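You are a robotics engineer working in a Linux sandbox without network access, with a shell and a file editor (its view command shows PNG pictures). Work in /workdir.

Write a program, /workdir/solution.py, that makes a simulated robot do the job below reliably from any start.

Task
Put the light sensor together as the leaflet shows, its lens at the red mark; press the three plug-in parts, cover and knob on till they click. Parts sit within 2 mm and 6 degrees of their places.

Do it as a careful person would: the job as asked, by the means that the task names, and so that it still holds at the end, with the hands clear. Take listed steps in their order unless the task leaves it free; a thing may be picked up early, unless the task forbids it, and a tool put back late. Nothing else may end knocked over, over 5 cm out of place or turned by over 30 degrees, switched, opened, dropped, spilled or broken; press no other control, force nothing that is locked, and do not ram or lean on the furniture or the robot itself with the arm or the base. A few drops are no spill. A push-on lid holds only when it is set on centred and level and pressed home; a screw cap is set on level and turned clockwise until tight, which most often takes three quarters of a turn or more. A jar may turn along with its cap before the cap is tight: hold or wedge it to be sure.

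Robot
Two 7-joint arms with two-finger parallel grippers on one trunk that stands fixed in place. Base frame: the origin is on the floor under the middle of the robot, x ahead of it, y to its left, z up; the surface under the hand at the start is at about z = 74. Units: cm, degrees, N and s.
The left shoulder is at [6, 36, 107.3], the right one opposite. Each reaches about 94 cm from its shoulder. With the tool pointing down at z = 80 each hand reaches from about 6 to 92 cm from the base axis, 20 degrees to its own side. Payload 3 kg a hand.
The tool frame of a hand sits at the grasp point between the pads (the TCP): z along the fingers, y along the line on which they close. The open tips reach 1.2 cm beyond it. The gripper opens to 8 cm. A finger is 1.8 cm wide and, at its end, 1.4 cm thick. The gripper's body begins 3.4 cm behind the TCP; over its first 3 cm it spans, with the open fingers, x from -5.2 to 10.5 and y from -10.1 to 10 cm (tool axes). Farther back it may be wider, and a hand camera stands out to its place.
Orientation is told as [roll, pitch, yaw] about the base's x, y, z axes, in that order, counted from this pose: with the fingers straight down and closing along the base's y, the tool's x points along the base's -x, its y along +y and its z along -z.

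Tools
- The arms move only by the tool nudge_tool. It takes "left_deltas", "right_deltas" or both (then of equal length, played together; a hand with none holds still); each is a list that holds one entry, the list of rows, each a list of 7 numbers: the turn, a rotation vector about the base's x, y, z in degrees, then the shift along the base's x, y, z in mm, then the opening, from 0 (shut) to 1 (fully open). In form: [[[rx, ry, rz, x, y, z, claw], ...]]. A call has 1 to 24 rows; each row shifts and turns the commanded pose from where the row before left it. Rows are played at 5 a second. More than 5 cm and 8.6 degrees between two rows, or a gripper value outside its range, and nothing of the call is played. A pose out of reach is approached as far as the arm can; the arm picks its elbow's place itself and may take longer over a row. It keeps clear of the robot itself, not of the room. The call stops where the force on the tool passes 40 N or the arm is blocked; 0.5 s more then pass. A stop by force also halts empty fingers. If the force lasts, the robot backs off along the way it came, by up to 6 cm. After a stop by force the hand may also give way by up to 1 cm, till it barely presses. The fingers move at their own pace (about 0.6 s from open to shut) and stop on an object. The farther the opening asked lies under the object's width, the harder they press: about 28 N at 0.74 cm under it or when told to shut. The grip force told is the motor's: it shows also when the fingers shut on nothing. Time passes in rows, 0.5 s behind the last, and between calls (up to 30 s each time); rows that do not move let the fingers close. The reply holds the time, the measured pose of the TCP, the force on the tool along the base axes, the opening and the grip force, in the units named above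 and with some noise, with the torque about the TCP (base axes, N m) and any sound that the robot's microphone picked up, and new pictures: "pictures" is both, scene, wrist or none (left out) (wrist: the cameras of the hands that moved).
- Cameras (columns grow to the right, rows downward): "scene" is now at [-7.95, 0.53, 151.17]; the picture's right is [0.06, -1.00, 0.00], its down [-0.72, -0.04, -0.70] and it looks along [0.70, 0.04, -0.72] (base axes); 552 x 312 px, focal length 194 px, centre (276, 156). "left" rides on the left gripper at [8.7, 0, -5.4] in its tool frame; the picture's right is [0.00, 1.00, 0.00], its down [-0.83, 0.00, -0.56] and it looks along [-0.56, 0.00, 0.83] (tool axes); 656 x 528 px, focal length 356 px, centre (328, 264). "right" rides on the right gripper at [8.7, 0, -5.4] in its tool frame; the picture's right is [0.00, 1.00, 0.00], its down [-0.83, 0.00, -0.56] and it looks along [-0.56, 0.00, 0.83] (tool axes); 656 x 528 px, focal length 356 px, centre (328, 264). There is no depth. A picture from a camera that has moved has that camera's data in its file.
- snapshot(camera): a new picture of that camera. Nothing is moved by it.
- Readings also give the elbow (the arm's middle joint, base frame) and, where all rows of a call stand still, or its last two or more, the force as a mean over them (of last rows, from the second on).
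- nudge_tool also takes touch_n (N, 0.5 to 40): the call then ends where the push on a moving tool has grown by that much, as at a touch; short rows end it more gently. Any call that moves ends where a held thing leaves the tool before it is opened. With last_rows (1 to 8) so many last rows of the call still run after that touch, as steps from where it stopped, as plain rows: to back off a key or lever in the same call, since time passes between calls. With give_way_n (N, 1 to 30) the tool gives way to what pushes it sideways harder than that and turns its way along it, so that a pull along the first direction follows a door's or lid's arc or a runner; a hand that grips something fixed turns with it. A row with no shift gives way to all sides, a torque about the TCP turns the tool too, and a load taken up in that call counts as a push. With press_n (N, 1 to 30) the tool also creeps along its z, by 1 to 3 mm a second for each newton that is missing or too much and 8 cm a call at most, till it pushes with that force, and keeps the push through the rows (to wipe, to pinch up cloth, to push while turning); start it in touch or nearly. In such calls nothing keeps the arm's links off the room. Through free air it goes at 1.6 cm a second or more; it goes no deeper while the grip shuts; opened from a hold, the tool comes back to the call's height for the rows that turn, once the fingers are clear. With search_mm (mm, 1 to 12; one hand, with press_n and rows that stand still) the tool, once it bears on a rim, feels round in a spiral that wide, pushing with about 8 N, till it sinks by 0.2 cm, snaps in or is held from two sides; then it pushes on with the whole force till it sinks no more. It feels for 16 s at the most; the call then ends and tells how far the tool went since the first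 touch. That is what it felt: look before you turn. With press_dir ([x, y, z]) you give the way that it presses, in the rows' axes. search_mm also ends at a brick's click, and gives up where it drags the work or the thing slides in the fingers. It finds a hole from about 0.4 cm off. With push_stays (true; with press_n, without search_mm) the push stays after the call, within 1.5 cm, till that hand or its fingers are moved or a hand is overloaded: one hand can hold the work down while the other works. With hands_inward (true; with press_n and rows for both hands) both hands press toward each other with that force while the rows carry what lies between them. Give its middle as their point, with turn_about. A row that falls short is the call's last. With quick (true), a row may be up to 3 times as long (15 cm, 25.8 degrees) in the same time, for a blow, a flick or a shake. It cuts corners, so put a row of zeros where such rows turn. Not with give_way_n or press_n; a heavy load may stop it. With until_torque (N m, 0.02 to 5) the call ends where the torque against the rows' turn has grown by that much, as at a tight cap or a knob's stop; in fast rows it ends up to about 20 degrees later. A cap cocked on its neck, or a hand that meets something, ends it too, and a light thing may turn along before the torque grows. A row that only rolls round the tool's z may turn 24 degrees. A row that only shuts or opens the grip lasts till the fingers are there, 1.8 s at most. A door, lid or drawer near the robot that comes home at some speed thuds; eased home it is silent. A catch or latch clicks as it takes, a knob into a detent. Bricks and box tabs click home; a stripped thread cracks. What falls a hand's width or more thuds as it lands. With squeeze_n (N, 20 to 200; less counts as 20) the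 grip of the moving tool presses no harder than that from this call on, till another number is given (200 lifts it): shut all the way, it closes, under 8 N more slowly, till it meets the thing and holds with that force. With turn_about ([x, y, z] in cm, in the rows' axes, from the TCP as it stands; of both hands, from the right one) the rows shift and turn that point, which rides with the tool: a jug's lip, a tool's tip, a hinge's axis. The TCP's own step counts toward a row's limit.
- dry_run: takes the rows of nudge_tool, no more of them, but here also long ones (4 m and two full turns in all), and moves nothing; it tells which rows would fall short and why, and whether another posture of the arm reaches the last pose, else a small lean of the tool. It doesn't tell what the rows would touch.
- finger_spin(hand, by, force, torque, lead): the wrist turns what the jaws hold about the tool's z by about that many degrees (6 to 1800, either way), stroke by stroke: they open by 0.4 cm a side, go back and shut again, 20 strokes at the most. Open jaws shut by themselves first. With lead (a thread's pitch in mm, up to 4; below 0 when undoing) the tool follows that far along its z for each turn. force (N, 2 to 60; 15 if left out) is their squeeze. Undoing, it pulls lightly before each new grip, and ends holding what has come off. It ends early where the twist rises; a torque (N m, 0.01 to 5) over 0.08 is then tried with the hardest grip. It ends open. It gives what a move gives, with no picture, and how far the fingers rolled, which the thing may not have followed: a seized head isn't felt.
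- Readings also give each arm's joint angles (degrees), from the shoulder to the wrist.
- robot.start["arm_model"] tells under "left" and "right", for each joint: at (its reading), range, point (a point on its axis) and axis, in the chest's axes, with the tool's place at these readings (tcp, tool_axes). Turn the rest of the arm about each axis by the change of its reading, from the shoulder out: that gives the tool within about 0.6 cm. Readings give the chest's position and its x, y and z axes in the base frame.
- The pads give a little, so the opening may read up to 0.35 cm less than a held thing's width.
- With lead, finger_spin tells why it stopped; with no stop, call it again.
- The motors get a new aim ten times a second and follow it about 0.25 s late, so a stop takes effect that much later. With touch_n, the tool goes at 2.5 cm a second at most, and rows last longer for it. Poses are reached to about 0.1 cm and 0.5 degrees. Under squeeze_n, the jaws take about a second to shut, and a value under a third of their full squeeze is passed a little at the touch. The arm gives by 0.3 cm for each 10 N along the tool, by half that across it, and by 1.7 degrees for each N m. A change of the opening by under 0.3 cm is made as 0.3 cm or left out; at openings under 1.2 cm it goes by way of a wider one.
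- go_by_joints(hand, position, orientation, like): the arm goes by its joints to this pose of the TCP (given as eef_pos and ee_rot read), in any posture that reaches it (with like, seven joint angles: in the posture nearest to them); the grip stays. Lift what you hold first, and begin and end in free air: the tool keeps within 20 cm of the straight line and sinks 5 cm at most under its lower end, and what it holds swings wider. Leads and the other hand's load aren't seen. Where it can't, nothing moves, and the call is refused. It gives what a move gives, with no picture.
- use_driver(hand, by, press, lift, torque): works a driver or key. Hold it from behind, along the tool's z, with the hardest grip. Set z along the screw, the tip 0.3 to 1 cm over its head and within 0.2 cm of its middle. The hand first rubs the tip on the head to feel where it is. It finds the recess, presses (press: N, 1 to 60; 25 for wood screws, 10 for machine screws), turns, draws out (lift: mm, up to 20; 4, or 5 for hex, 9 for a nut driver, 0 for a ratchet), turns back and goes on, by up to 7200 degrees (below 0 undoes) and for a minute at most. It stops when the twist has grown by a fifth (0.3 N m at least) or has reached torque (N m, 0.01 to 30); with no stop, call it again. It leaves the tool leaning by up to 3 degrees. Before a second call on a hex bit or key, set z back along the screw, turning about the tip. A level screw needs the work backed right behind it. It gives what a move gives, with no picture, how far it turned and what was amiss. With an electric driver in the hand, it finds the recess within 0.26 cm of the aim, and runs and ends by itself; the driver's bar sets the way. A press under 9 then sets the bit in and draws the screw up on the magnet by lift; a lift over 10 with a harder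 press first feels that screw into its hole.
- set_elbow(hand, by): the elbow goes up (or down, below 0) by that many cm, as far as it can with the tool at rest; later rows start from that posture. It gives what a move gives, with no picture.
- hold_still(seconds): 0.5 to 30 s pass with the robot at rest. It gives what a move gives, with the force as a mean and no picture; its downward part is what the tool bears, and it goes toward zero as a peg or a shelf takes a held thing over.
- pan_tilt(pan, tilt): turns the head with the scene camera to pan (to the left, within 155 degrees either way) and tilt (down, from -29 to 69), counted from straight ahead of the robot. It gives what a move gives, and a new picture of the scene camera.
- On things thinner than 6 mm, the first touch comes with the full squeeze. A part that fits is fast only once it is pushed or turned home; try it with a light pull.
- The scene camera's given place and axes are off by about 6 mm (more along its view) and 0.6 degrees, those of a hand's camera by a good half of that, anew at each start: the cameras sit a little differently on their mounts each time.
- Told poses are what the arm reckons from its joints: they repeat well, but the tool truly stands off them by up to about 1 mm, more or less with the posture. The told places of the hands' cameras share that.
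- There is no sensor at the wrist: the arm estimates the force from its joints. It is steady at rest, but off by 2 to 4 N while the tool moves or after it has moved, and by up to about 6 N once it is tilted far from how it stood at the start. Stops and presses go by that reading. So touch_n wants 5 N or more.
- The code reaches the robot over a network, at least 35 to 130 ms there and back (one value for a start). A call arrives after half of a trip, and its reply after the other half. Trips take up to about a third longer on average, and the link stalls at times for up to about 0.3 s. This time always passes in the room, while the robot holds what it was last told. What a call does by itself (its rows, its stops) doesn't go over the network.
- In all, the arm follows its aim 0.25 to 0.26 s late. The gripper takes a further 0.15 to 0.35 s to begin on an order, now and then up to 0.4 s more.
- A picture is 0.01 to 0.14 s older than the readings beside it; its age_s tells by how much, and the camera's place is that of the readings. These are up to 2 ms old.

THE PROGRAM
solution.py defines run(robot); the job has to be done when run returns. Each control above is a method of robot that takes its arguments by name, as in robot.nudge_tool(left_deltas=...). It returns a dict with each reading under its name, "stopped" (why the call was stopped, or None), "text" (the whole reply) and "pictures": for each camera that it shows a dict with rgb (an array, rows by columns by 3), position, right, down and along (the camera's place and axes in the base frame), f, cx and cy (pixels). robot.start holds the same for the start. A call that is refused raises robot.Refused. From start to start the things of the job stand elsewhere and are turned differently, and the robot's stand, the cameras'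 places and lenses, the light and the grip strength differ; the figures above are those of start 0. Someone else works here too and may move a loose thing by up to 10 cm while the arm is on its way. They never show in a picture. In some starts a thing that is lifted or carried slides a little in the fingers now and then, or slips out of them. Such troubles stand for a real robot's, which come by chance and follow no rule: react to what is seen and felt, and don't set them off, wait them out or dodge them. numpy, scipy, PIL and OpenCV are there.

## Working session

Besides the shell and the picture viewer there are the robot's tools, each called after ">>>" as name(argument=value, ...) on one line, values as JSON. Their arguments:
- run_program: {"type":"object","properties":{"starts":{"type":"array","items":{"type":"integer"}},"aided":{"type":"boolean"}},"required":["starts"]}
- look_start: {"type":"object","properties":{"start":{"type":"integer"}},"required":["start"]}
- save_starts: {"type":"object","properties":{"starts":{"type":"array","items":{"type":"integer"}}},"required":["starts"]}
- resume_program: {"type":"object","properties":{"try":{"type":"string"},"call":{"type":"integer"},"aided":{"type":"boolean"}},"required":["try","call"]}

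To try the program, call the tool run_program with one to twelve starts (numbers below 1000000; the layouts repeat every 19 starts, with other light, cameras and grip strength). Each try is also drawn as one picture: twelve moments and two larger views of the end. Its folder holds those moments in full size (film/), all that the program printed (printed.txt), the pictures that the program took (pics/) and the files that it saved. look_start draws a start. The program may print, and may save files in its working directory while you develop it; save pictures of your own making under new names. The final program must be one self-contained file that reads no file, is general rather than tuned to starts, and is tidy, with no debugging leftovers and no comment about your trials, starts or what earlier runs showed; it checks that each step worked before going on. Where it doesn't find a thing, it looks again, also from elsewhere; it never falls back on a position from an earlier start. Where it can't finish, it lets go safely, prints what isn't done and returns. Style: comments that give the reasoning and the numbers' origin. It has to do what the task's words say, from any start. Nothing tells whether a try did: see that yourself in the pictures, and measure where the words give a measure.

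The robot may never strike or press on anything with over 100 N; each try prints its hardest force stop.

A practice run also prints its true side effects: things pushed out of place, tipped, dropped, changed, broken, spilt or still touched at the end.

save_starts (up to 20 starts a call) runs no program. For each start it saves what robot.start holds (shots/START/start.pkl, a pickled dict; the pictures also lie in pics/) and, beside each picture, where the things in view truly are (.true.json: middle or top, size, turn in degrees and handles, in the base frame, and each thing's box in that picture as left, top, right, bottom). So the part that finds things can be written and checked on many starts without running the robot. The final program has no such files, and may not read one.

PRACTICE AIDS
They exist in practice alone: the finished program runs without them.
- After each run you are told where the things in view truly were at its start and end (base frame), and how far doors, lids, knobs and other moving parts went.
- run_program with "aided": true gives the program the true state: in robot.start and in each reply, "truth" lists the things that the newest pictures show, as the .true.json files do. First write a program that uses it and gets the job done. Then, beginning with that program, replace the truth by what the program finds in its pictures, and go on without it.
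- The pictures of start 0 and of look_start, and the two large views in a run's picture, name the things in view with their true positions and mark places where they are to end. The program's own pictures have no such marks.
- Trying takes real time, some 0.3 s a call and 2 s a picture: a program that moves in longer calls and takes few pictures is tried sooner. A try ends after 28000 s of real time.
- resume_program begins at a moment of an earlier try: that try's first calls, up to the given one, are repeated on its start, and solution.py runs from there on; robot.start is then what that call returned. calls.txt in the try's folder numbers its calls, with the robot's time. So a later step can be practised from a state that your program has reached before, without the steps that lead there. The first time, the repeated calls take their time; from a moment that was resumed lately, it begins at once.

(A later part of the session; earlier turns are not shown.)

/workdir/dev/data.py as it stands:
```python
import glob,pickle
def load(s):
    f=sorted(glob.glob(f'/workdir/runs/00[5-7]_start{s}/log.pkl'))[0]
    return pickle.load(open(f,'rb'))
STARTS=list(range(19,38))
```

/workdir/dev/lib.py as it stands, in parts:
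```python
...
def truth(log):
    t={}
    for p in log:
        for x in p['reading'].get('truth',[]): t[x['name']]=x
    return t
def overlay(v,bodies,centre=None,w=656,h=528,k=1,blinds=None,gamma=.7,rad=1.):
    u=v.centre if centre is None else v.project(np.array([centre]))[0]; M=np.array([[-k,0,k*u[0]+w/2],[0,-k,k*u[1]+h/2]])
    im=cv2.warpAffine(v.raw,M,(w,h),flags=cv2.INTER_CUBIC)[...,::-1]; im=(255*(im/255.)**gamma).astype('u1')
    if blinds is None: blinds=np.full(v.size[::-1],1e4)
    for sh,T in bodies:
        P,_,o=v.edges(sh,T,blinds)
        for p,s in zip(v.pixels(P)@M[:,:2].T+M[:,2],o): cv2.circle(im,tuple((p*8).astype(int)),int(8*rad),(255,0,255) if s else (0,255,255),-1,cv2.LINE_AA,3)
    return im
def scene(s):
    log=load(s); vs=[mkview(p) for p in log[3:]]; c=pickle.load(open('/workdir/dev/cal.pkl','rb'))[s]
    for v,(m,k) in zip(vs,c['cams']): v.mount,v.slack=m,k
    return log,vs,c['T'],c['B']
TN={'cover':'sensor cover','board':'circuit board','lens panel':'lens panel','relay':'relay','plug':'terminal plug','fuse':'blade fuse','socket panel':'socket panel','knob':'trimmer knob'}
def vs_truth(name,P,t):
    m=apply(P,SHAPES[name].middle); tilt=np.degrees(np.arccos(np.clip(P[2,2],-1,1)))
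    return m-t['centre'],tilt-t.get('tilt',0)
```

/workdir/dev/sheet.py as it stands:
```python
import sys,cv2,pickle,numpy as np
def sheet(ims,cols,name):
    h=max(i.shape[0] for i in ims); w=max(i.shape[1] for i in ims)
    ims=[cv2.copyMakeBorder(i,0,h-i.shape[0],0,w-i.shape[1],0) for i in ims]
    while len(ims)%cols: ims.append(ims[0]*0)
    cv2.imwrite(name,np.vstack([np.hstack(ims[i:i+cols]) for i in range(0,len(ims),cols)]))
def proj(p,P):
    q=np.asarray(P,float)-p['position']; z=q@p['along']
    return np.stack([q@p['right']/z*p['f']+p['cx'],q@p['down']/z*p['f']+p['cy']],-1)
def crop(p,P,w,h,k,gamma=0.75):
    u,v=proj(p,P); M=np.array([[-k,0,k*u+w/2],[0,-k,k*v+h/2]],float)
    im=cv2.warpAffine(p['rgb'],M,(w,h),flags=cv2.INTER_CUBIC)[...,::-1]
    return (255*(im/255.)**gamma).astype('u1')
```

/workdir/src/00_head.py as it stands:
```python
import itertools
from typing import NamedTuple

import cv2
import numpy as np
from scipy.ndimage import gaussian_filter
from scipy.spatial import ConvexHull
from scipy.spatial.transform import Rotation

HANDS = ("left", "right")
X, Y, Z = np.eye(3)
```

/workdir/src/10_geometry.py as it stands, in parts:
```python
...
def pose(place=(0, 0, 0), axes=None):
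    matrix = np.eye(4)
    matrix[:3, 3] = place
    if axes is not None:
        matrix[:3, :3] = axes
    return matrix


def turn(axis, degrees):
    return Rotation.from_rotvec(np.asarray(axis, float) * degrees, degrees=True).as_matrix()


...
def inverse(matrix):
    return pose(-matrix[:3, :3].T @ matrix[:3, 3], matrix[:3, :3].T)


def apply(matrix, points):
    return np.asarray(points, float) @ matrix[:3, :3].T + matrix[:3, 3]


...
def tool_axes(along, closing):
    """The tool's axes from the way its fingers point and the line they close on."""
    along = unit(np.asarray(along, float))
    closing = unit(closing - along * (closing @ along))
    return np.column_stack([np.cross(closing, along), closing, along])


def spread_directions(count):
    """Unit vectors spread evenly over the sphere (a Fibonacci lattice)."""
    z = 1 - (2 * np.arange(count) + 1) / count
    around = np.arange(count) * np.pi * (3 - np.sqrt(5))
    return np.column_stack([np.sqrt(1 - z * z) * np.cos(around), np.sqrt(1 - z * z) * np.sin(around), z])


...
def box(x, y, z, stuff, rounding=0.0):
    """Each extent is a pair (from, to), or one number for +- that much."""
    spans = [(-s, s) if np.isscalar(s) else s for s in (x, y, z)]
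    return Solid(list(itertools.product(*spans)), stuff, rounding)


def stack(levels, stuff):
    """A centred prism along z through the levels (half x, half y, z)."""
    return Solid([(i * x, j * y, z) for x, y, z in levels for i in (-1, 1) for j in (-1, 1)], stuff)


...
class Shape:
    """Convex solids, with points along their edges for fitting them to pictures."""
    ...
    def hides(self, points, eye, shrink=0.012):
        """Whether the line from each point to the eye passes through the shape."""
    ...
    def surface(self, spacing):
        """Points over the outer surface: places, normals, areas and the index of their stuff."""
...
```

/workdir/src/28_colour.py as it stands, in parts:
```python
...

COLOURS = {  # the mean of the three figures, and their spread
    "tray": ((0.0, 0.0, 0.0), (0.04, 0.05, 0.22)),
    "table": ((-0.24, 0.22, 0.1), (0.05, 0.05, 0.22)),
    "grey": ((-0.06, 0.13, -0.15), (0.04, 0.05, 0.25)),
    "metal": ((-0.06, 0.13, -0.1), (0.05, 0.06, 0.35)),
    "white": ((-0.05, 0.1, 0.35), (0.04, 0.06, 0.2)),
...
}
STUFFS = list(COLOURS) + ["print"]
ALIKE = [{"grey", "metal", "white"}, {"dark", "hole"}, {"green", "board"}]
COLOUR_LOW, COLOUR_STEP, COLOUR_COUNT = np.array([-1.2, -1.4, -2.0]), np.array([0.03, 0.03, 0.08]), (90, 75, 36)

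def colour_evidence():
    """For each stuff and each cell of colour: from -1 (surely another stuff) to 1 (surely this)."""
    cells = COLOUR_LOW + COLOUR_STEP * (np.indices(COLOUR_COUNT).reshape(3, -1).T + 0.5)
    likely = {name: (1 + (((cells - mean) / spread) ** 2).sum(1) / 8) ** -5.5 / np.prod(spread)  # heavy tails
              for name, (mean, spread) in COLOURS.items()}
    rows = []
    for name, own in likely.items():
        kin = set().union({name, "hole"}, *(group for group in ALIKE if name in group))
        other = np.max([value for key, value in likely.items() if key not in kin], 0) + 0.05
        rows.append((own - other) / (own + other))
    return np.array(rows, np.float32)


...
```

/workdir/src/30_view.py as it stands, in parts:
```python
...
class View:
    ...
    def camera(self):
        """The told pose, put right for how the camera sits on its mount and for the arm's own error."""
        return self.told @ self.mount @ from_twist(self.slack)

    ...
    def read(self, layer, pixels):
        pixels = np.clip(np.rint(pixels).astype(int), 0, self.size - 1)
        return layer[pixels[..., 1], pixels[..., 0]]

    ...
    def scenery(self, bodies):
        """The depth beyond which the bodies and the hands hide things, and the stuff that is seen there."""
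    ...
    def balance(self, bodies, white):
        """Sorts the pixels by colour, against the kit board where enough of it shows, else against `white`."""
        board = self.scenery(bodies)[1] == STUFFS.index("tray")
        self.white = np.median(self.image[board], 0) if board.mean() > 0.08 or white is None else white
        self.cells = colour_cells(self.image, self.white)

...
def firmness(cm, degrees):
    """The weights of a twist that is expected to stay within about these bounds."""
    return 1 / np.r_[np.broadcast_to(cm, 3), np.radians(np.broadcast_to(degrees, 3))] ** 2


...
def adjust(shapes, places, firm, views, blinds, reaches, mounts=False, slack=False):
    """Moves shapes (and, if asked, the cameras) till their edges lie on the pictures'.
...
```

```bash
cd /workdir && cat > src/32_find.py <<'E'


# --------------------------------------------------------------------------
# Finding a part: colour says roughly how it lies, edges say exactly
# --------------------------------------------------------------------------

# In this order the telling colours come first, and the dark parts are sought in what is left.
MAIN_STUFF = {"board": "board", "cover": "blue", "lens panel": "red", "relay": "orange", "plug": "green",
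              "fuse": "yellow", "socket panel": "dark", "knob": "dark"}
SIDES = spread_directions(200).astype(np.float32)
CUBE_TURNS = Rotation.create_group("O").as_matrix()
# Every way that a part may lie, about 17 degrees apart.
ALL_TURNS = np.array([turn(Z, yaw) @ tool_axes(up, X + 0.1 * Y).T for up in spread_directions(140)
                      for yaw in range(0, 360, 18)])


class Fit(NamedTuple):
    place: np.ndarray
    gain: float     # cm2 of the right colour less those of the wrong one, summed over the views
    colour: float   # that as a share of the area in sight
    outline: float  # the share of the outline that lies on edges

    def merit(self):
        return self.gain * (0.5 + self.outline)


def distinct(axes, gains, count, degrees):
    """Indices of the best orientations, none of them within so many degrees of a better one."""
    free, chosen = np.ones(len(axes), bool), []
    while len(chosen) < count and free.any():
        chosen.append(np.where(free, gains, -np.inf).argmax())
        free &= (axes * axes[chosen[-1]]).sum((1, 2)) < 1 + 2 * np.cos(np.radians(degrees))
    return chosen


def ground(tray, points):
    """The height of the kit board, or beside it of the table, under the points."""
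    beside = (np.abs((points - tray[:3, 3]) @ tray[:3, :2]) > TRAY_HALF).any(-1)
    return tray[2, 3] - TRAY_THICKNESS * beside


@functools.cache
def looks(name):
    """Points on a part (from its middle), their stuff, and for each of SIDES those that show and how large."""
    shape = SHAPES[name]
    points, normals, areas, stuffs = shape.surface(np.sqrt(shape.surface(0.3)[2].sum() / 420))
    cover = np.array([areas * np.maximum(normals @ side, 0) * ~shape.hides(points + 0.01 * normals, 100 * side)
                      for side in SIDES], np.float32)
    shown = np.argsort(-cover, axis=1)[:, :int(np.percentile((cover > 0).sum(1), 90))]
    return ((points - shape.middle).astype(np.float32), np.array([STUFFS.index(s) for s in shape.stuffs])[stuffs],
            shown, np.take_along_axis(cover, shown, 1))


class Search:
    """Looks for one part in some views, among other bodies whose places are known."""

    def __init__(self, name, views, bodies, tray):
        self.shape, self.main, self.tray = SHAPES[name], STUFFS.index(MAIN_STUFF[name]), tray
        self.points, self.stuffs, self.shown, self.cover = looks(name)
        self.sights = self.all_sights = [(view, *view.scenery(bodies)) for view in views]

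    def score(self, middles, axes):
        """For each pose the area that speaks for it less that against it, and the area in sight (cm2)."""
        gain, seen = np.zeros((2, len(middles)))
        for view, blinds, known in self.sights:
            to_camera = inverse(view.camera)
            local, centres = (to_camera[:3, :3] @ axes).astype(np.float32), apply(to_camera, middles).astype(np.float32)
            side = (-(centres[:, None] @ local)[:, 0] @ SIDES.T).argmax(1)
            shown = self.shown[side]
            x, y, z = (local @ self.points[shown].transpose(0, 2, 1) + centres[..., None]).transpose(1, 0, 2)
            scale = np.float32(view.focal) / np.maximum(z, 0.1)
            u, v = ((a * scale + np.float32(c + 0.5)).astype(np.int32) for a, c in zip((x, y), view.centre))
            inside = (u > 0) & (u < view.size[0]) & (v > 0) & (v < view.size[1])
            at, stuffs = (v * int(view.size[0]) + u) * inside, self.stuffs[shown]
            area = self.cover[side] * (inside & (z < blinds.take(at) + 0.4))
            evidence = EVIDENCE.take(stuffs * EVIDENCE.shape[1] + view.cells.take(at))
            # A colour that something else explains already is little reason for this part to be there.
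            behind = known.take(at)
            evidence[(evidence > 0) & ((behind == stuffs) | (behind == STUFFS.index("print")))] *= 0.2
            gain += (area * evidence).sum(1)
            seen += area.sum(1)
        # What would be sunk in the board or the table is out of sight, and has to count against a pose here.
        points = self.points[::5] @ axes.transpose(0, 2, 1) + middles[:, None]
        sunk = np.clip((ground(self.tray, points) - points[..., 2] - 0.05) / 0.15, 0, 1).mean(1)
        return gain - 4 * sunk * self.cover.sum(1).mean() * len(self.sights), seen

    def climb(self, middles, axes, spread, keep, rounds=9):
        """Random search from each start, narrowing as it goes; gives the `keep` best different poses."""
        chance, tries = np.random.default_rng(0), 36
        for step in range(rounds):
            scale = spread * 0.12 ** (step / (rounds - 1))
            shifts = chance.normal(size=(len(middles), tries, 3)) * scale
            spins = chance.normal(size=(len(middles), tries, 3)) * min(0.25, scale / (0.7 * self.shape.radius))
            shifts[:, 0] = spins[:, 0] = 0
            tried = Rotation.from_rotvec(spins.reshape(-1, 3)).as_matrix() @ np.repeat(axes, tries, 0)
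            gain = self.score((middles[:, None] + shifts).reshape(-1, 3), tried)[0].reshape(-1, tries)
            elite = np.argsort(-gain, axis=1)[:, :4, None]
            middles = middles + np.take_along_axis(shifts, elite, 1).mean(1)
            axes = Rotation.from_rotvec(np.take_along_axis(spins, elite, 1).mean(1)).as_matrix() @ axes
            best = distinct(axes, np.sort(gain)[:, -4:].mean(1), max(keep, int(0.75 * len(middles))), 12)
            middles, axes = middles[best], axes[best]
        return [pose(m - a @ self.shape.middle, a) for m, a in zip(middles[:keep], axes[:keep])]

    def spots(self, reach, count):
        """The likeliest places of the part's middle, where most views see its main colour."""
        cell = 0.4
        xs, ys, zs = np.arange(*reach[0], cell), np.arange(*reach[1], cell), np.arange(-0.4, 2.7, 0.5)
        points, votes, voters = apply(self.tray, np.stack(np.meshgrid(xs, ys, zs, indexing="ij"), -1)), 0, 1.5
        for view, blinds, known in self.all_sights:
            local = apply(inverse(view.camera), points)
            pixels = view.pixels(local)
            seen = view.inside(pixels) & (local[..., 2] > 3) & (local[..., 2] < view.read(blinds, pixels) + 0.5)
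            there = (EVIDENCE[self.main].take(view.cells) > 0) & (known != self.main) & (known != STUFFS.index("print"))
            votes, voters = votes + seen * view.read(there, pixels), voters + seen
        size = self.shape.radius / 3
        votes = gaussian_filter((votes / voters) ** 2, (size / cell, size / cell, size / 0.7), mode="constant")
        found, least = [], max(0.002, 0.25 * votes.max())
        while len(found) < count and votes.max() > least:
            found.append(points[np.unravel_index(votes.argmax(), votes.shape)])
            votes[np.linalg.norm((points - found[-1])[..., :2], axis=-1) < 0.6 + self.shape.radius] = 0
        return found

    def focus(self, spot, count=5):
        """From here on only the nearest views that show the spot are used."""
        def rank(sight):
            view, blinds, _ = sight
            local = apply(inverse(view.camera), spot + self.shape.radius / 2 * np.vstack([np.eye(3), -X, -Y]))
            pixels = view.pixels(local)
            shows = view.inside(pixels) & (local[:, 2] > 2) & (local[:, 2] < view.read(blinds, pixels) + 0.5)
            return shows.mean() / np.linalg.norm(local[0])
        self.sights = [sight for sight in sorted(self.all_sights, key=rank, reverse=True)[:count] if rank(sight) > 0]

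    def settle(self, place, firm=firmness(0.5, 20), reaches=(3, 2, 1.5, 1, 1, 0.7, 0.7)):
        """Fits the edges from a rough pose."""
        views, blinds = [s[0] for s in self.sights], [s[1] for s in self.sights]
        (place,), (outline,) = adjust([self.shape], [place], [firm], views, blinds, reaches)
        (gain,), (seen,) = self.score(apply(place, [self.shape.middle]), place[None, :3, :3])
        return Fit(place, gain, gain / (seen + 1e-3), outline)

    def around(self, spot):
        """The fits near a spot, best first, with nothing known of how the part is turned."""
        self.focus(spot)
        middles = np.tile(spot, (len(ALL_TURNS), 1))
        # Each turn starts no lower than it could lie.
        lowest = (ALL_TURNS[:, 2] @ self.points.T).min(1)
        middles[:, 2] = np.maximum(spot[2] - 0.3, ground(self.tray, spot) - lowest - 0.1)
        best = distinct(ALL_TURNS, self.score(middles, ALL_TURNS)[0], 24, 30)
        place = self.climb(middles[best], ALL_TURNS[best], 0.2 + 0.12 * self.shape.radius, 1)[0]
        # These parts are nearly boxes, so what fits next best is a quarter or a half turn away.
        middles, axes = np.tile(apply(place, self.shape.middle), (24, 1)), place[:3, :3] @ CUBE_TURNS
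        fits = [self.settle(rough) for rough in self.climb(middles, axes, 0.3, 5)]
        return sorted(fits, key=Fit.merit, reverse=True)
E
sed -i 's/^import itertools$/import functools\nimport itertools/' src/00_head.py
cat > dev/t8.py <<'E'
exec(open('/workdir/dev/lib.py').read())
sel=[int(a) for a in sys.argv[1:]] or STARTS
for s in sel:
    log,vs,T,B=scene(s); tr=truth(log); t=time.time()
    fixed=[(SHAPES['tray'],T),(SHAPES['base'],B)]
    for v in vs: v.balance(fixed,None)
    found={}; line=f'{s}'
    for name in MAIN_STUFF:
        S=Search(name,vs,fixed+[(SHAPES[n],p) for n,p in found.items()],T)
        res=[]
        for spot in S.spots(((-14,14.5),(-28,28)),3):
            res.append(S.around(spot))
            if res[-1][0].colour>.5 and res[-1][0].outline>.6: break
        res.sort(key=lambda r:-r[0].colour-r[0].outline)
        if not res: line+=f' {name}:NONE'; continue
        f=res[0][0]; found[name]=f.place; d,dt=vs_truth(name,f.place,tr[TN[name]])
        line+=f' {name[:2]}{len(res)}:{f.colour*100:.0f}/{f.outline*100:.0f}'+(f'[d{d.round(2)} t{dt:.0f}]' if np.linalg.norm(d)>.2 or abs(dt)>4 else '')
    print(line,round(time.time()-t),flush=True)
    pickle.dump(found,open(f'dev/found{s}.pkl','wb'))
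E
export OMP_NUM_THREADS=1; (python dev/t8.py 19 20 21 22 23 24 25 26 27 28 > /tmp/a.txt & python dev/t8.py 29 30 31 32 33 34 35 36 37 > /tmp/b.txt; wait); cat /tmp/a.txt /tmp/b.txt
```

```text
19 bo3:46/50 co3:36/74 le1:81/64 re1:64/62 pl1:71/64 fu1:65/63 so1:66/70[d[0.13 0.01 0.1 ] t98] kn3:65/18[d[-16.31   2.14   1.03] t101] 26
20 bo3:45/62 co2:53/16[d[ 0.84 -0.06  0.14] t20] le1:76/72 re1:67/78 pl1:70/80 fu1:81/75 so1:61/71[d[0.01 0.11 0.17] t98] kn2:68/82 21
21 bo3:8/37[d[-0.71 -0.09  0.51] t18] co3:33/82 le1:78/78 re1:77/78 pl1:73/72 fu1:79/72 so1:85/85 kn1:51/87 20
22 bo1:56/75 co3:35/74 le1:78/77 re1:68/82 pl1:64/65 fu1:7/27[d[-0.49  0.72  0.6 ] t25] so3:59/27[d[ 0.1  -0.25  0.21] t27] kn1:63/85 17
23 bo3:-30/22[d[-0.94 -0.55 -0.03] t119] co2:42/57 le1:96/83 re1:73/75 pl1:69/67 fu1:80/62 so3:23/12[d[-0.34 -0.24  0.65] t-64] kn1:57/79 23
24 bo3:21/34[d[ 0.02 -0.71  0.03] t-2] co1:61/75 le1:78/73 re1:38/71 pl1:63/78 fu1:64/73 so3:43/59 kn1:68/81 21
25 bo1:57/71 co3:41/84 le1:73/72 re1:74/79 pl1:67/74 fu1:72/70 so3:51/24[d[-11.76 -12.59  -0.43] t15] kn1:54/74 21
26 bo3:48/61 co2:35/13[d[-0.11 -0.26  0.93] t151] le1:70/65[d[ 0.11 -0.01  0.18] t160] re1:72/73 pl1:58/67 fu1:71/73 so3:0/21[d[ 0.85 -0.11  0.32] t55] kn3:37/31[d[ 6.59 29.58  0.28] t164] 25
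27 bo3:51/37[d[-0.09  0.06  0.21] t-7] co2:40/76 le1:78/78 re1:81/77 pl1:63/69 fu1:75/77 so3:35/30[d[  2.82 -31.09   0.07] t87] kn1:61/86 22
28 bo1:54/75 co2:47/85 le1:80/74 re1:71/84 pl1:75/76 fu1:76/75 so1:84/86 kn1:71/81 17
29 bo3:46/43[d[-0.05  0.02  0.2 ] t3] co2:42/74 le1:78/76 re1:56/76 pl1:73/75 fu1:82/69 so1:72/84 kn1:63/84 21
30 bo1:64/75 co2:38/71 le1:77/75 re1:54/80 pl1:55/79 fu1:76/72 so1:63/81[d[0.11 0.11 0.07] t97] kn1:54/87 17
31 bo1:55/71 co2:42/74 le1:80/77 re1:62/82 pl1:60/67 fu1:73/75 so3:45/59 kn1:76/77 22
32 bo3:49/67 co2:41/82 le1:84/70[d[0.07 0.07 0.24] t176] re1:59/75 pl1:66/72 fu1:72/79 so1:51/86 kn1:58/85 21
33 bo1:60/72 co1:50/75 le1:78/70 re1:74/74 pl1:68/75 fu1:77/68 so1:68/80 kn1:64/84 16
34 bo1:60/75 co3:34/69 le1:81/71 re1:52/68 pl1:72/69 fu1:65/78 so3:47/44[d[-0.05 -0.01  0.1 ] t174] kn3:76/17[d[  3.82 -19.64   0.23] t105] 22
35 bo3:44/70 co1:53/77 le1:79/72 re1:79/79 pl1:63/77 fu1:74/79 so1:64/82 kn1:67/82 19
36 bo1:59/70 co3:41/27[d[ 0.2  -0.2   1.11] t159] le1:81/73 re1:55/67 pl1:75/67 fu1:76/69 so3:15/29[d[-6.28 10.01  0.88] t91] kn3:49/82[d[0.07 0.07 0.17] t0] 21
37 bo3:49/68 co2:42/72 le1:74/79 re1:69/75 pl3:60/47[d[ 0.06 -0.03  0.14] t-32] fu1:81/76 so3:18/27[d[-12.82 -17.2    2.13] t-41] kn3:53/80 27
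```

```bash
cd /workdir && cat > dev/t9.py <<'E'
exec(open('/workdir/dev/lib.py').read())
D={}; rng=np.random.default_rng(0)
for s in STARTS:
    log,vs,T,B=scene(s); tr=truth(log); found=pickle.load(open(f'dev/found{s}.pkl','rb'))
    fixed=[(SHAPES['tray'],T),(SHAPES['base'],B)]
    good={n:P for n,P in found.items() if np.linalg.norm(vs_truth(n,P,tr[TN[n]])[0])<.2 and abs(vs_truth(n,P,tr[TN[n]])[1])<4}
    tab=(Shape([box((-14,13),(-32,32),(-2,-.8),'table')],9),T)
    for v in vs:
        v.balance(fixed,None); logs=np.log(v.image/v.white+.02); F=np.stack([logs[...,0]-logs[...,1],logs[...,2]-logs[...,1],logs.max(-1)],-1)
        bl,st=v.scenery(fixed+[tab]+[(SHAPES[n],p) for n,p in good.items()])
        bad=np.zeros(st.shape,'u1')
        for n in found:
            if n not in good:
                c=np.array(tr[TN[n]]['centre']); q=apply(inverse(v.camera),c)
                if q[2]>2: cv2.circle(bad,tuple(v.pixels(q).astype(int)),int(SHAPES[n].radius*1.3*v.focal/q[2]),1,-1)
        for k,name in enumerate(STUFFS[:-1]):
            m=(cv2.erode((st==k).astype('u1'),np.ones((3,3),'u1'))>0)&(bad==0)&(bl<36)
            a=F[m]
            if len(a): D.setdefault(name,[]).append(a[rng.integers(len(a),size=min(len(a)//4+1,400))])
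D={k:np.vstack(a) for k,a in D.items()}; pickle.dump(D,open('dev/colours.pkl','wb'))
im=np.full((900,1800,3),255,'u1')
cols=dict(tray=(120,180,200),table=(255,200,120),grey=(150,150,150),metal=(200,0,200),white=(220,220,0),dark=(0,0,0),hole=(60,0,60),red=(0,0,255),orange=(0,130,255),yellow=(0,220,220),green=(0,220,0),board=(0,100,0),blue=(200,0,0))
for k,a in D.items():
    print(k,len(a),*np.percentile(a,[5,25,50,75,95],axis=0).T.round(2))
    for p in a[rng.integers(len(a),size=1500)]:
        cv2.circle(im,(int(400+p[0]*380),int(250-p[1]*450)),1,cols[k],-1); cv2.circle(im,(int(1450+(p[0]-p[1])*400),int(200-p[2]*380)),1,cols[k],-1)
cv2.imwrite('v/a.png',im)
E
OMP_NUM_THREADS=1 python dev/t9.py
```

```text
tray 91200 [-0.02 -0.01 -0.    0.    0.01] [-0.07 -0.02 -0.    0.    0.03] [-0.25 -0.03  0.07  0.16  0.27]
table 91200 [-0.28 -0.26 -0.25 -0.23 -0.21] [0.17 0.21 0.23 0.24 0.25] [-0.28 -0.11  0.02  0.16  0.26]
grey 91200 [-0.1  -0.08 -0.07 -0.06 -0.04] [0.06 0.11 0.13 0.15 0.2 ] [-0.69 -0.36 -0.14  0.01  0.18]
metal 12078 [-0.12 -0.07 -0.05 -0.04 -0.02] [0.07 0.12 0.15 0.18 0.25] [-0.48 -0.23 -0.13  0.    0.28]
dark 62503 [-0.31 -0.15 -0.1  -0.08 -0.02] [0.12 0.18 0.22 0.27 0.37] [-1.14 -0.97 -0.8  -0.66 -0.44]
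hole 4670 [-0.47 -0.35 -0.26 -0.17 -0.03] [-0.01  0.18  0.35  0.41  0.5 ] [-1.17 -1.05 -0.96 -0.61 -0.27]
red 59593 [0.39 0.59 0.74 0.82 0.91] [0.08 0.12 0.17 0.21 0.25] [-0.46 -0.26 -0.15  0.01  0.18]
orange 40943 [0.22 0.36 0.41 0.44 0.46] [-0.5  -0.42 -0.33 -0.17  0.01] [-0.67 -0.29  0.05  0.21  0.35]
board 43488 [-0.72 -0.59 -0.49 -0.35 -0.13] [-0.16 -0.13 -0.09 -0.02  0.06] [-0.87 -0.58 -0.43 -0.27  0.15]
blue 63383 [-0.51 -0.43 -0.39 -0.34 -0.23] [0.27 0.35 0.4  0.42 0.5 ] [-0.65 -0.25 -0.08  0.01  0.09]
yellow 19014 [0.05 0.08 0.09 0.09 0.1 ] [-0.93 -0.83 -0.75 -0.58 -0.3 ] [-0.49  0.05  0.13  0.23  0.37]
green 32752 [-0.61 -0.58 -0.54 -0.46 -0.24] [-0.37 -0.33 -0.3  -0.23 -0.04] [-0.68 -0.33 -0.08  0.04  0.18]
white 11627 [-0.05 -0.04 -0.04 -0.03 -0.02] [0.03 0.06 0.09 0.11 0.12] [-0.35 -0.04  0.24  0.37  0.54]
```

View /workdir/v/a.png

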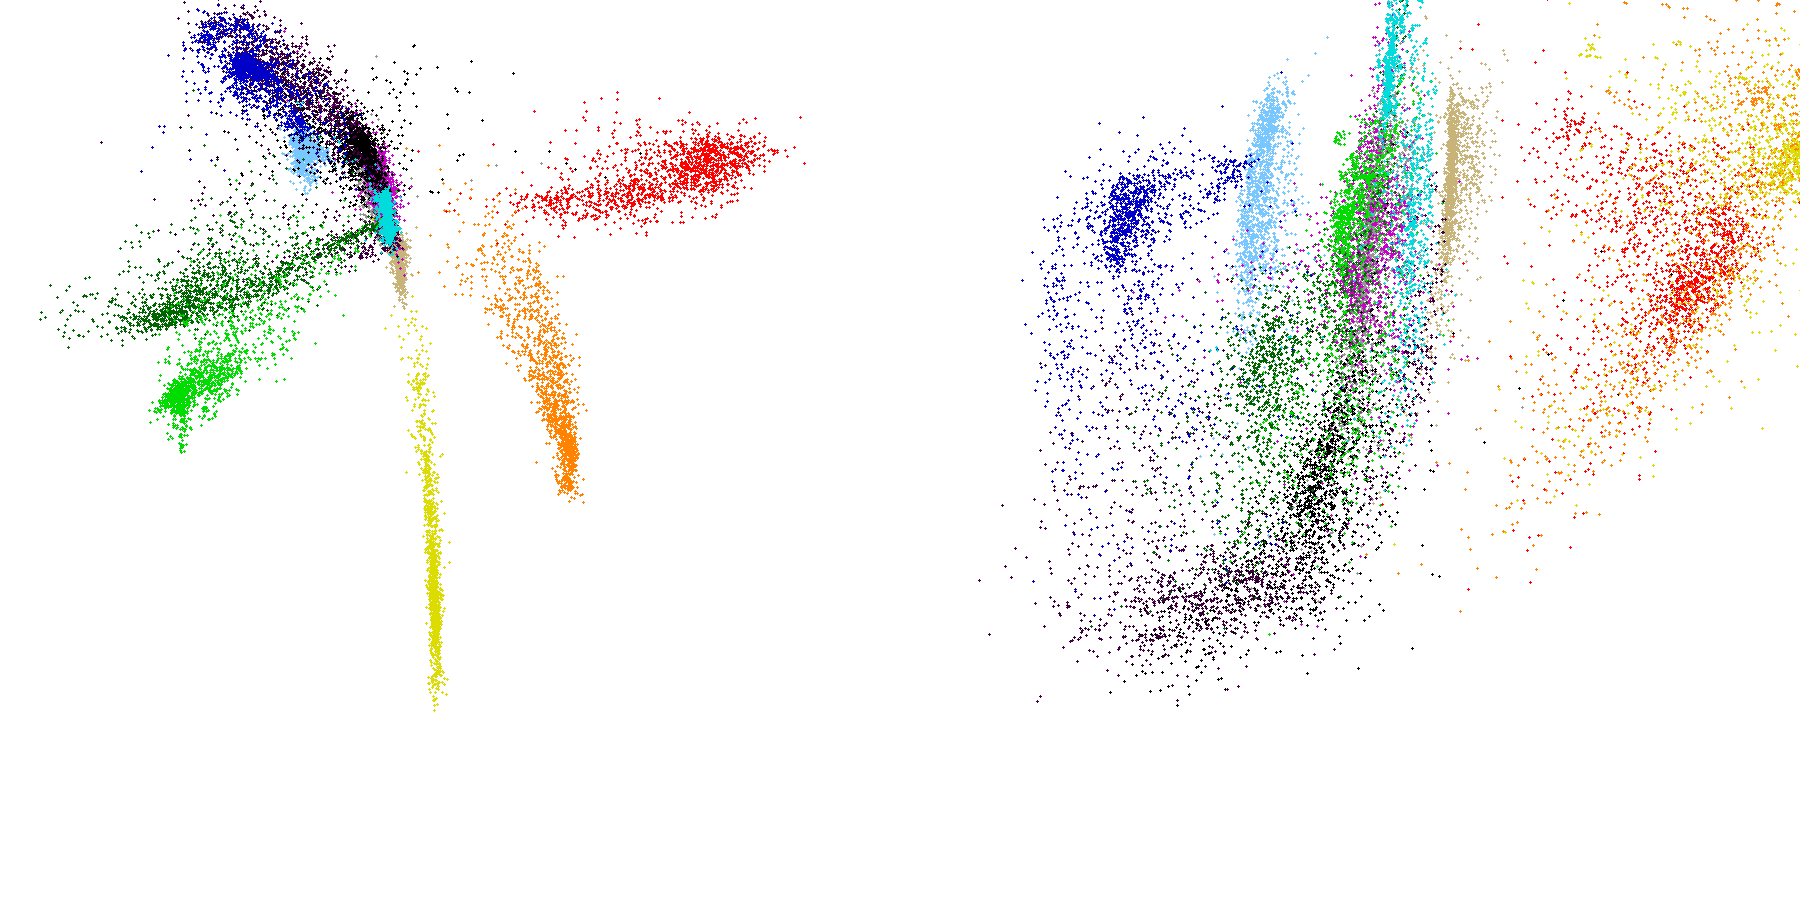

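```bash
cd /workdir && cat > dev/t10.py <<'E'
import pickle,numpy as np,re
D=pickle.load(open('dev/colours.pkl','rb')); rng=np.random.default_rng(0)
K=dict(tray=2,table=1,grey=2,metal=1,white=1,dark=2,hole=1,red=2,orange=2,yellow=2,green=2,board=3,blue=3)
lines=[]
for k,n in K.items():
    a=D[k][rng.integers(len(D[k]),size=8000)].astype(float); best=None
    for trial in range(6):
        mu=a[rng.integers(len(a),size=n)]; sd=np.tile(a.std(0),(n,1)); w=np.ones(n)/n
        for it in range(80):
            d=(((a[:,None]-mu)/sd)**2).sum(2); L=w*(1+d/8)**-5.5/sd.prod(1); r=L/L.sum(1,keepdims=True); u=r*11/(8+d)
            mu=(u[...,None]*a[:,None]).sum(0)/u.sum(0)[:,None]; sd=np.sqrt((u[...,None]*(a[:,None]-mu)**2).sum(0)/r.sum(0)[:,None]+np.array([.02,.02,.1])**2); w=r.mean(0)
        ll=np.log(L.sum(1)).mean()
        if best is None or ll>best[0]: best=(ll,w,mu,sd)
    for w,m,s in sorted(zip(*best[1:]),key=lambda x:-x[0]):
        lines.append(f'    ("{k}", {w:.1f}, ({m[0]:.2f}, {m[1]:.2f}, {m[2]:.2f}), ({s[0]:.3f}, {s[1]:.3f}, {s[2]:.2f})),'.replace('-0.00','0.00'))
print('\n'.join(lines))
s=open('src/28_colour.py').read(); a=s.index('COLOURS = '); b=s.index('STUFFS = ')
s=s[:a]+"COLOURS = [  # stuff, the share of its pixels in this cluster, the three figures' means, and their spread\n"+'\n'.join(lines)+'\n]\n'+s[b:]
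open('src/28_colour.py','w').write(s)
E
python dev/t10.py; python - <<'E'
s=open('/workdir/src/28_colour.py').read()
s=s.replace('STUFFS = list(COLOURS) + ["print"]','STUFFS = list(dict.fromkeys(row[0] for row in COLOURS)) + ["print"]')
s=s.replace('''    likely = {name: (1 + (((cells - mean) / spread) ** 2).sum(1) / 8) ** -5.5 / np.prod(spread)  # heavy tails
              for name, (mean, spread) in COLOURS.items()}
''','''    likely = dict.fromkeys(STUFFS[:-1], 0)
    for name, share, mean, spread in COLOURS:  # Student's t, whose long tails allow for glare and shade
        likely[name] += share * (1 + (((cells - mean) / spread) ** 2).sum(1) / 8) ** -5.5 / np.prod(spread)
''')
s=s.replace('''ALIKE = [{"grey", "metal", "white"}, {"dark", "hole"}, {"green", "board"}]''','''ALIKE = [{"grey", "metal", "white"}, {"dark", "hole"}]''')
s=s.replace('np.array([0.03, 0.03, 0.08]), (90, 75, 36)','np.array([0.02, 0.02, 0.1]), (120, 105, 29)')
open('/workdir/src/28_colour.py','w').write(s)
E
export OMP_NUM_THREADS=1; (python dev/t8.py 19 20 21 22 23 24 25 26 27 28 > /tmp/a.txt & python dev/t8.py 29 30 31 32 33 34 35 36 37 > /tmp/b.txt; wait); cat /tmp/a.txt /tmp/b.txt
```

```text
    ("tray", 1.0, (0.00, -0.01, 0.06), (0.022, 0.033, 0.18)),
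    ("tray", 0.0, (-0.04, 0.09, -0.57), (0.033, 0.049, 0.19)),
    ("table", 1.0, (-0.25, 0.22, 0.03), (0.029, 0.031, 0.20)),
    ("grey", 0.9, (-0.07, 0.13, -0.13), (0.025, 0.037, 0.23)),
    ("grey", 0.1, (-0.10, 0.20, -0.64), (0.035, 0.045, 0.19)),
    ("metal", 1.0, (-0.05, 0.15, -0.11), (0.033, 0.050, 0.24)),
    ("white", 1.0, (-0.04, 0.08, 0.18), (0.023, 0.039, 0.29)),
    ("dark", 0.7, (-0.10, 0.21, -0.72), (0.043, 0.051, 0.20)),
    ("dark", 0.3, (-0.20, 0.30, -1.03), (0.122, 0.067, 0.15)),
    ("hole", 1.0, (-0.27, 0.32, -0.88), (0.116, 0.148, 0.28)),
    ("red", 0.6, (0.79, 0.20, -0.22), (0.097, 0.041, 0.17)),
    ("red", 0.4, (0.56, 0.11, 0.03), (0.141, 0.034, 0.18)),
    ("orange", 0.6, (0.43, -0.41, 0.14), (0.033, 0.077, 0.19)),
    ("orange", 0.4, (0.33, -0.12, -0.34), (0.076, 0.097, 0.30)),
    ("yellow", 0.8, (0.09, -0.78, 0.16), (0.022, 0.106, 0.16)),
    ("yellow", 0.2, (0.06, -0.41, -0.13), (0.030, 0.123, 0.38)),
    ("green", 0.7, (-0.55, -0.31, -0.04), (0.055, 0.042, 0.18)),
    ("green", 0.3, (-0.38, -0.13, -0.49), (0.130, 0.087, 0.25)),
    ("board", 0.7, (-0.54, -0.12, -0.42), (0.123, 0.042, 0.18)),
    ("board", 0.2, (-0.17, 0.01, 0.06), (0.072, 0.041, 0.31)),
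    ("board", 0.2, (-0.45, 0.02, -0.78), (0.103, 0.068, 0.17)),
    ("blue", 0.7, (-0.39, 0.40, -0.08), (0.044, 0.042, 0.17)),
    ("blue", 0.2, (-0.27, 0.30, -0.18), (0.063, 0.055, 0.34)),
    ("blue", 0.1, (-0.48, 0.47, -0.39), (0.051, 0.045, 0.25)),
19 bo2:55/50 co1:51/73 le1:72/64 re1:78/62 pl1:59/64 fu1:72/63 so1:51/70[d[0.13 0.01 0.1 ] t98] kn3:46/20[d[-15.43   2.82   1.55] t119] 22
20 bo1:55/63 co1:56/78 le1:71/72 re1:75/78 pl1:58/80 fu1:87/74 so1:52/71[d[0.02 0.11 0.16] t98] kn1:64/82 17
21 bo2:46/77 co3:48/75 le1:74/78 re1:89/78 pl1:59/72 fu1:87/72 so1:72/85 kn3:47/87 23
22 bo2:55/51[d[ 0.17 -0.07  0.  ] t5] co3:46/74 le1:71/77 re1:76/82 pl1:51/65 fu1:13/28[d[-0.65  0.53  0.77] t27] so3:40/61 kn1:61/85 24
23 bo2:-5/31[d[ 0.19 -0.08  0.5 ] t30] co1:56/74 le1:96/83 re1:84/75 pl1:53/67 fu1:87/62 so3:55/22[d[ -0.58 -35.65   1.06] t50] kn1:50/76 19
24 bo2:17/35[d[ 0.05 -0.62 -0.05] t-5] co1:74/75 le2:41/61[d[-0.04  0.21  0.1 ] t0] re1:61/71 pl1:48/78 fu1:69/73 so3:39/56 kn1:62/81 23
25 bo1:56/71 co1:63/84 le1:70/77 re1:85/79 pl1:54/74 fu1:74/71 so3:27/33[d[-12.18 -10.81   1.04] t106] kn1:68/74 19
26 bo1:55/61 co2:37/70 le2:37/65 re1:85/73 pl1:51/32[d[ 0.11 -0.06  0.2 ] t-25] fu1:71/76 so3:74/10[d[  1.05 -31.85   0.62] t30] kn3:43/31[d[ 6.74 29.59  0.21] t102] 24
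27 bo2:60/43[d[0.22 0.13 0.08] t4] co1:55/76 le1:73/78 re1:92/77 pl1:55/44[d[0.01 0.08 0.21] t-12] fu1:83/77 so3:36/20[d[  2.57 -31.2    0.02] t78] kn1:55/86 21
28 bo1:51/75 co1:66/85 le1:71/74 re1:86/84 pl1:62/76 fu1:81/75 so1:66/86 kn1:65/81 15
29 bo2:52/57 co1:61/74 le1:72/76 re1:78/76 pl1:60/75 fu1:88/71 so1:60/84 kn1:59/84 18
30 bo1:56/75 co1:50/71 le1:73/75 re1:81/80 pl1:65/49[d[0.08 0.14 0.22] t-36] fu1:83/72 so3:50/88 kn3:48/87 21
31 bo1:57/71 co1:57/74 le1:74/77 re1:81/82 pl1:37/41[d[-0.05  0.12  0.2 ] t-26] fu1:81/75 so3:45/50[d[-0.14  0.06  0.13] t175] kn1:71/77 20
32 bo1:53/67 co1:58/82 le1:54/70[d[0.07 0.07 0.24] t176] re1:79/75 pl1:51/58[d[ 0.02 -0.05  0.09] t6] fu1:78/79 so3:36/86 kn3:48/85 21
33 bo1:60/72 co1:66/75 le1:72/70 re1:86/73 pl1:50/75 fu1:82/67 so1:51/86 kn1:57/85 19
34 bo1:58/75 co3:44/83 le1:71/71 re1:77/73 pl1:48/69 fu1:71/78 so3:45/43[d[-0.08 -0.05  0.1 ] t175] kn3:48/28[d[  5.19 -19.83   0.24] t102] 26
35 bo1:57/72 co1:66/78 le1:70/72 re1:87/79 pl1:46/45[d[ 0.05 -0.02 -0.12] t-28] fu1:82/79 so1:52/82 kn1:61/82 17
36 bo1:55/70 co2:49/80 le1:74/73 re1:75/67 pl1:43/67 fu1:83/68 so3:14/30[d[-6.27 10.21  0.66] t110] kn3:39/82[d[0.07 0.07 0.17] t0] 25
37 bo1:56/68 co1:52/72 le1:69/79 re1:86/74 pl1:46/67 fu1:87/76 so3:36/32[d[-20.81 -35.14   1.61] t-58] kn3:46/79 21
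```

```bash
cd /workdir && cat >> dev/lib.py <<'E'
PAL=np.array([dict(tray=(170,200,215),table=(255,200,120),grey=(150,150,150),metal=(190,170,190),white=(255,255,255),dark=(0,0,0),hole=(60,0,60),red=(0,0,255),orange=(0,130,255),yellow=(0,220,220),green=(0,220,0),board=(0,100,0),blue=(200,0,0))[k] for k in STUFFS[:-1]],'u1')
def classmap(v):
    E=EVIDENCE.copy(); E[STUFFS.index('hole')]=-2; return PAL[E.argmax(0)][v.cells][...,::-1]
E
cat > dev/show.py <<'E'
exec(open('/workdir/dev/lib.py').read())
ims=[]
for a in sys.argv[1:]:
    s,name=a.split(':'); s=int(s); name=[n for n in MAIN_STUFF if n.startswith(name)][0]
    log,vs,T,B=scene(s); tr=truth(log); found=pickle.load(open(f'dev/found{s}.pkl','rb')); fixed=[(SHAPES['tray'],T),(SHAPES['base'],B)]
    for v in vs: v.balance(fixed,None)
    c=np.array(tr[TN[name]]['centre']); S=Search(name,vs,fixed,T); S.focus(c,3)
    for v,bl,_ in S.sights:
        k=200/(2*SHAPES[name].radius*v.focal/np.linalg.norm(v.camera[:3,3]-c))
        ims.append(overlay(v,[(SHAPES[name],found[name])],c,280,240,k,bl)); raw=v.raw; v.raw=classmap(v); ims.append(overlay(v,[],c,280,240,k,gamma=1))
sheet(ims,6,'v/a.png')
E
python dev/show.py 23:bo 24:bo 26:pl 23:so 19:kn 22:fu 25:so
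```

```text
(no output)
```

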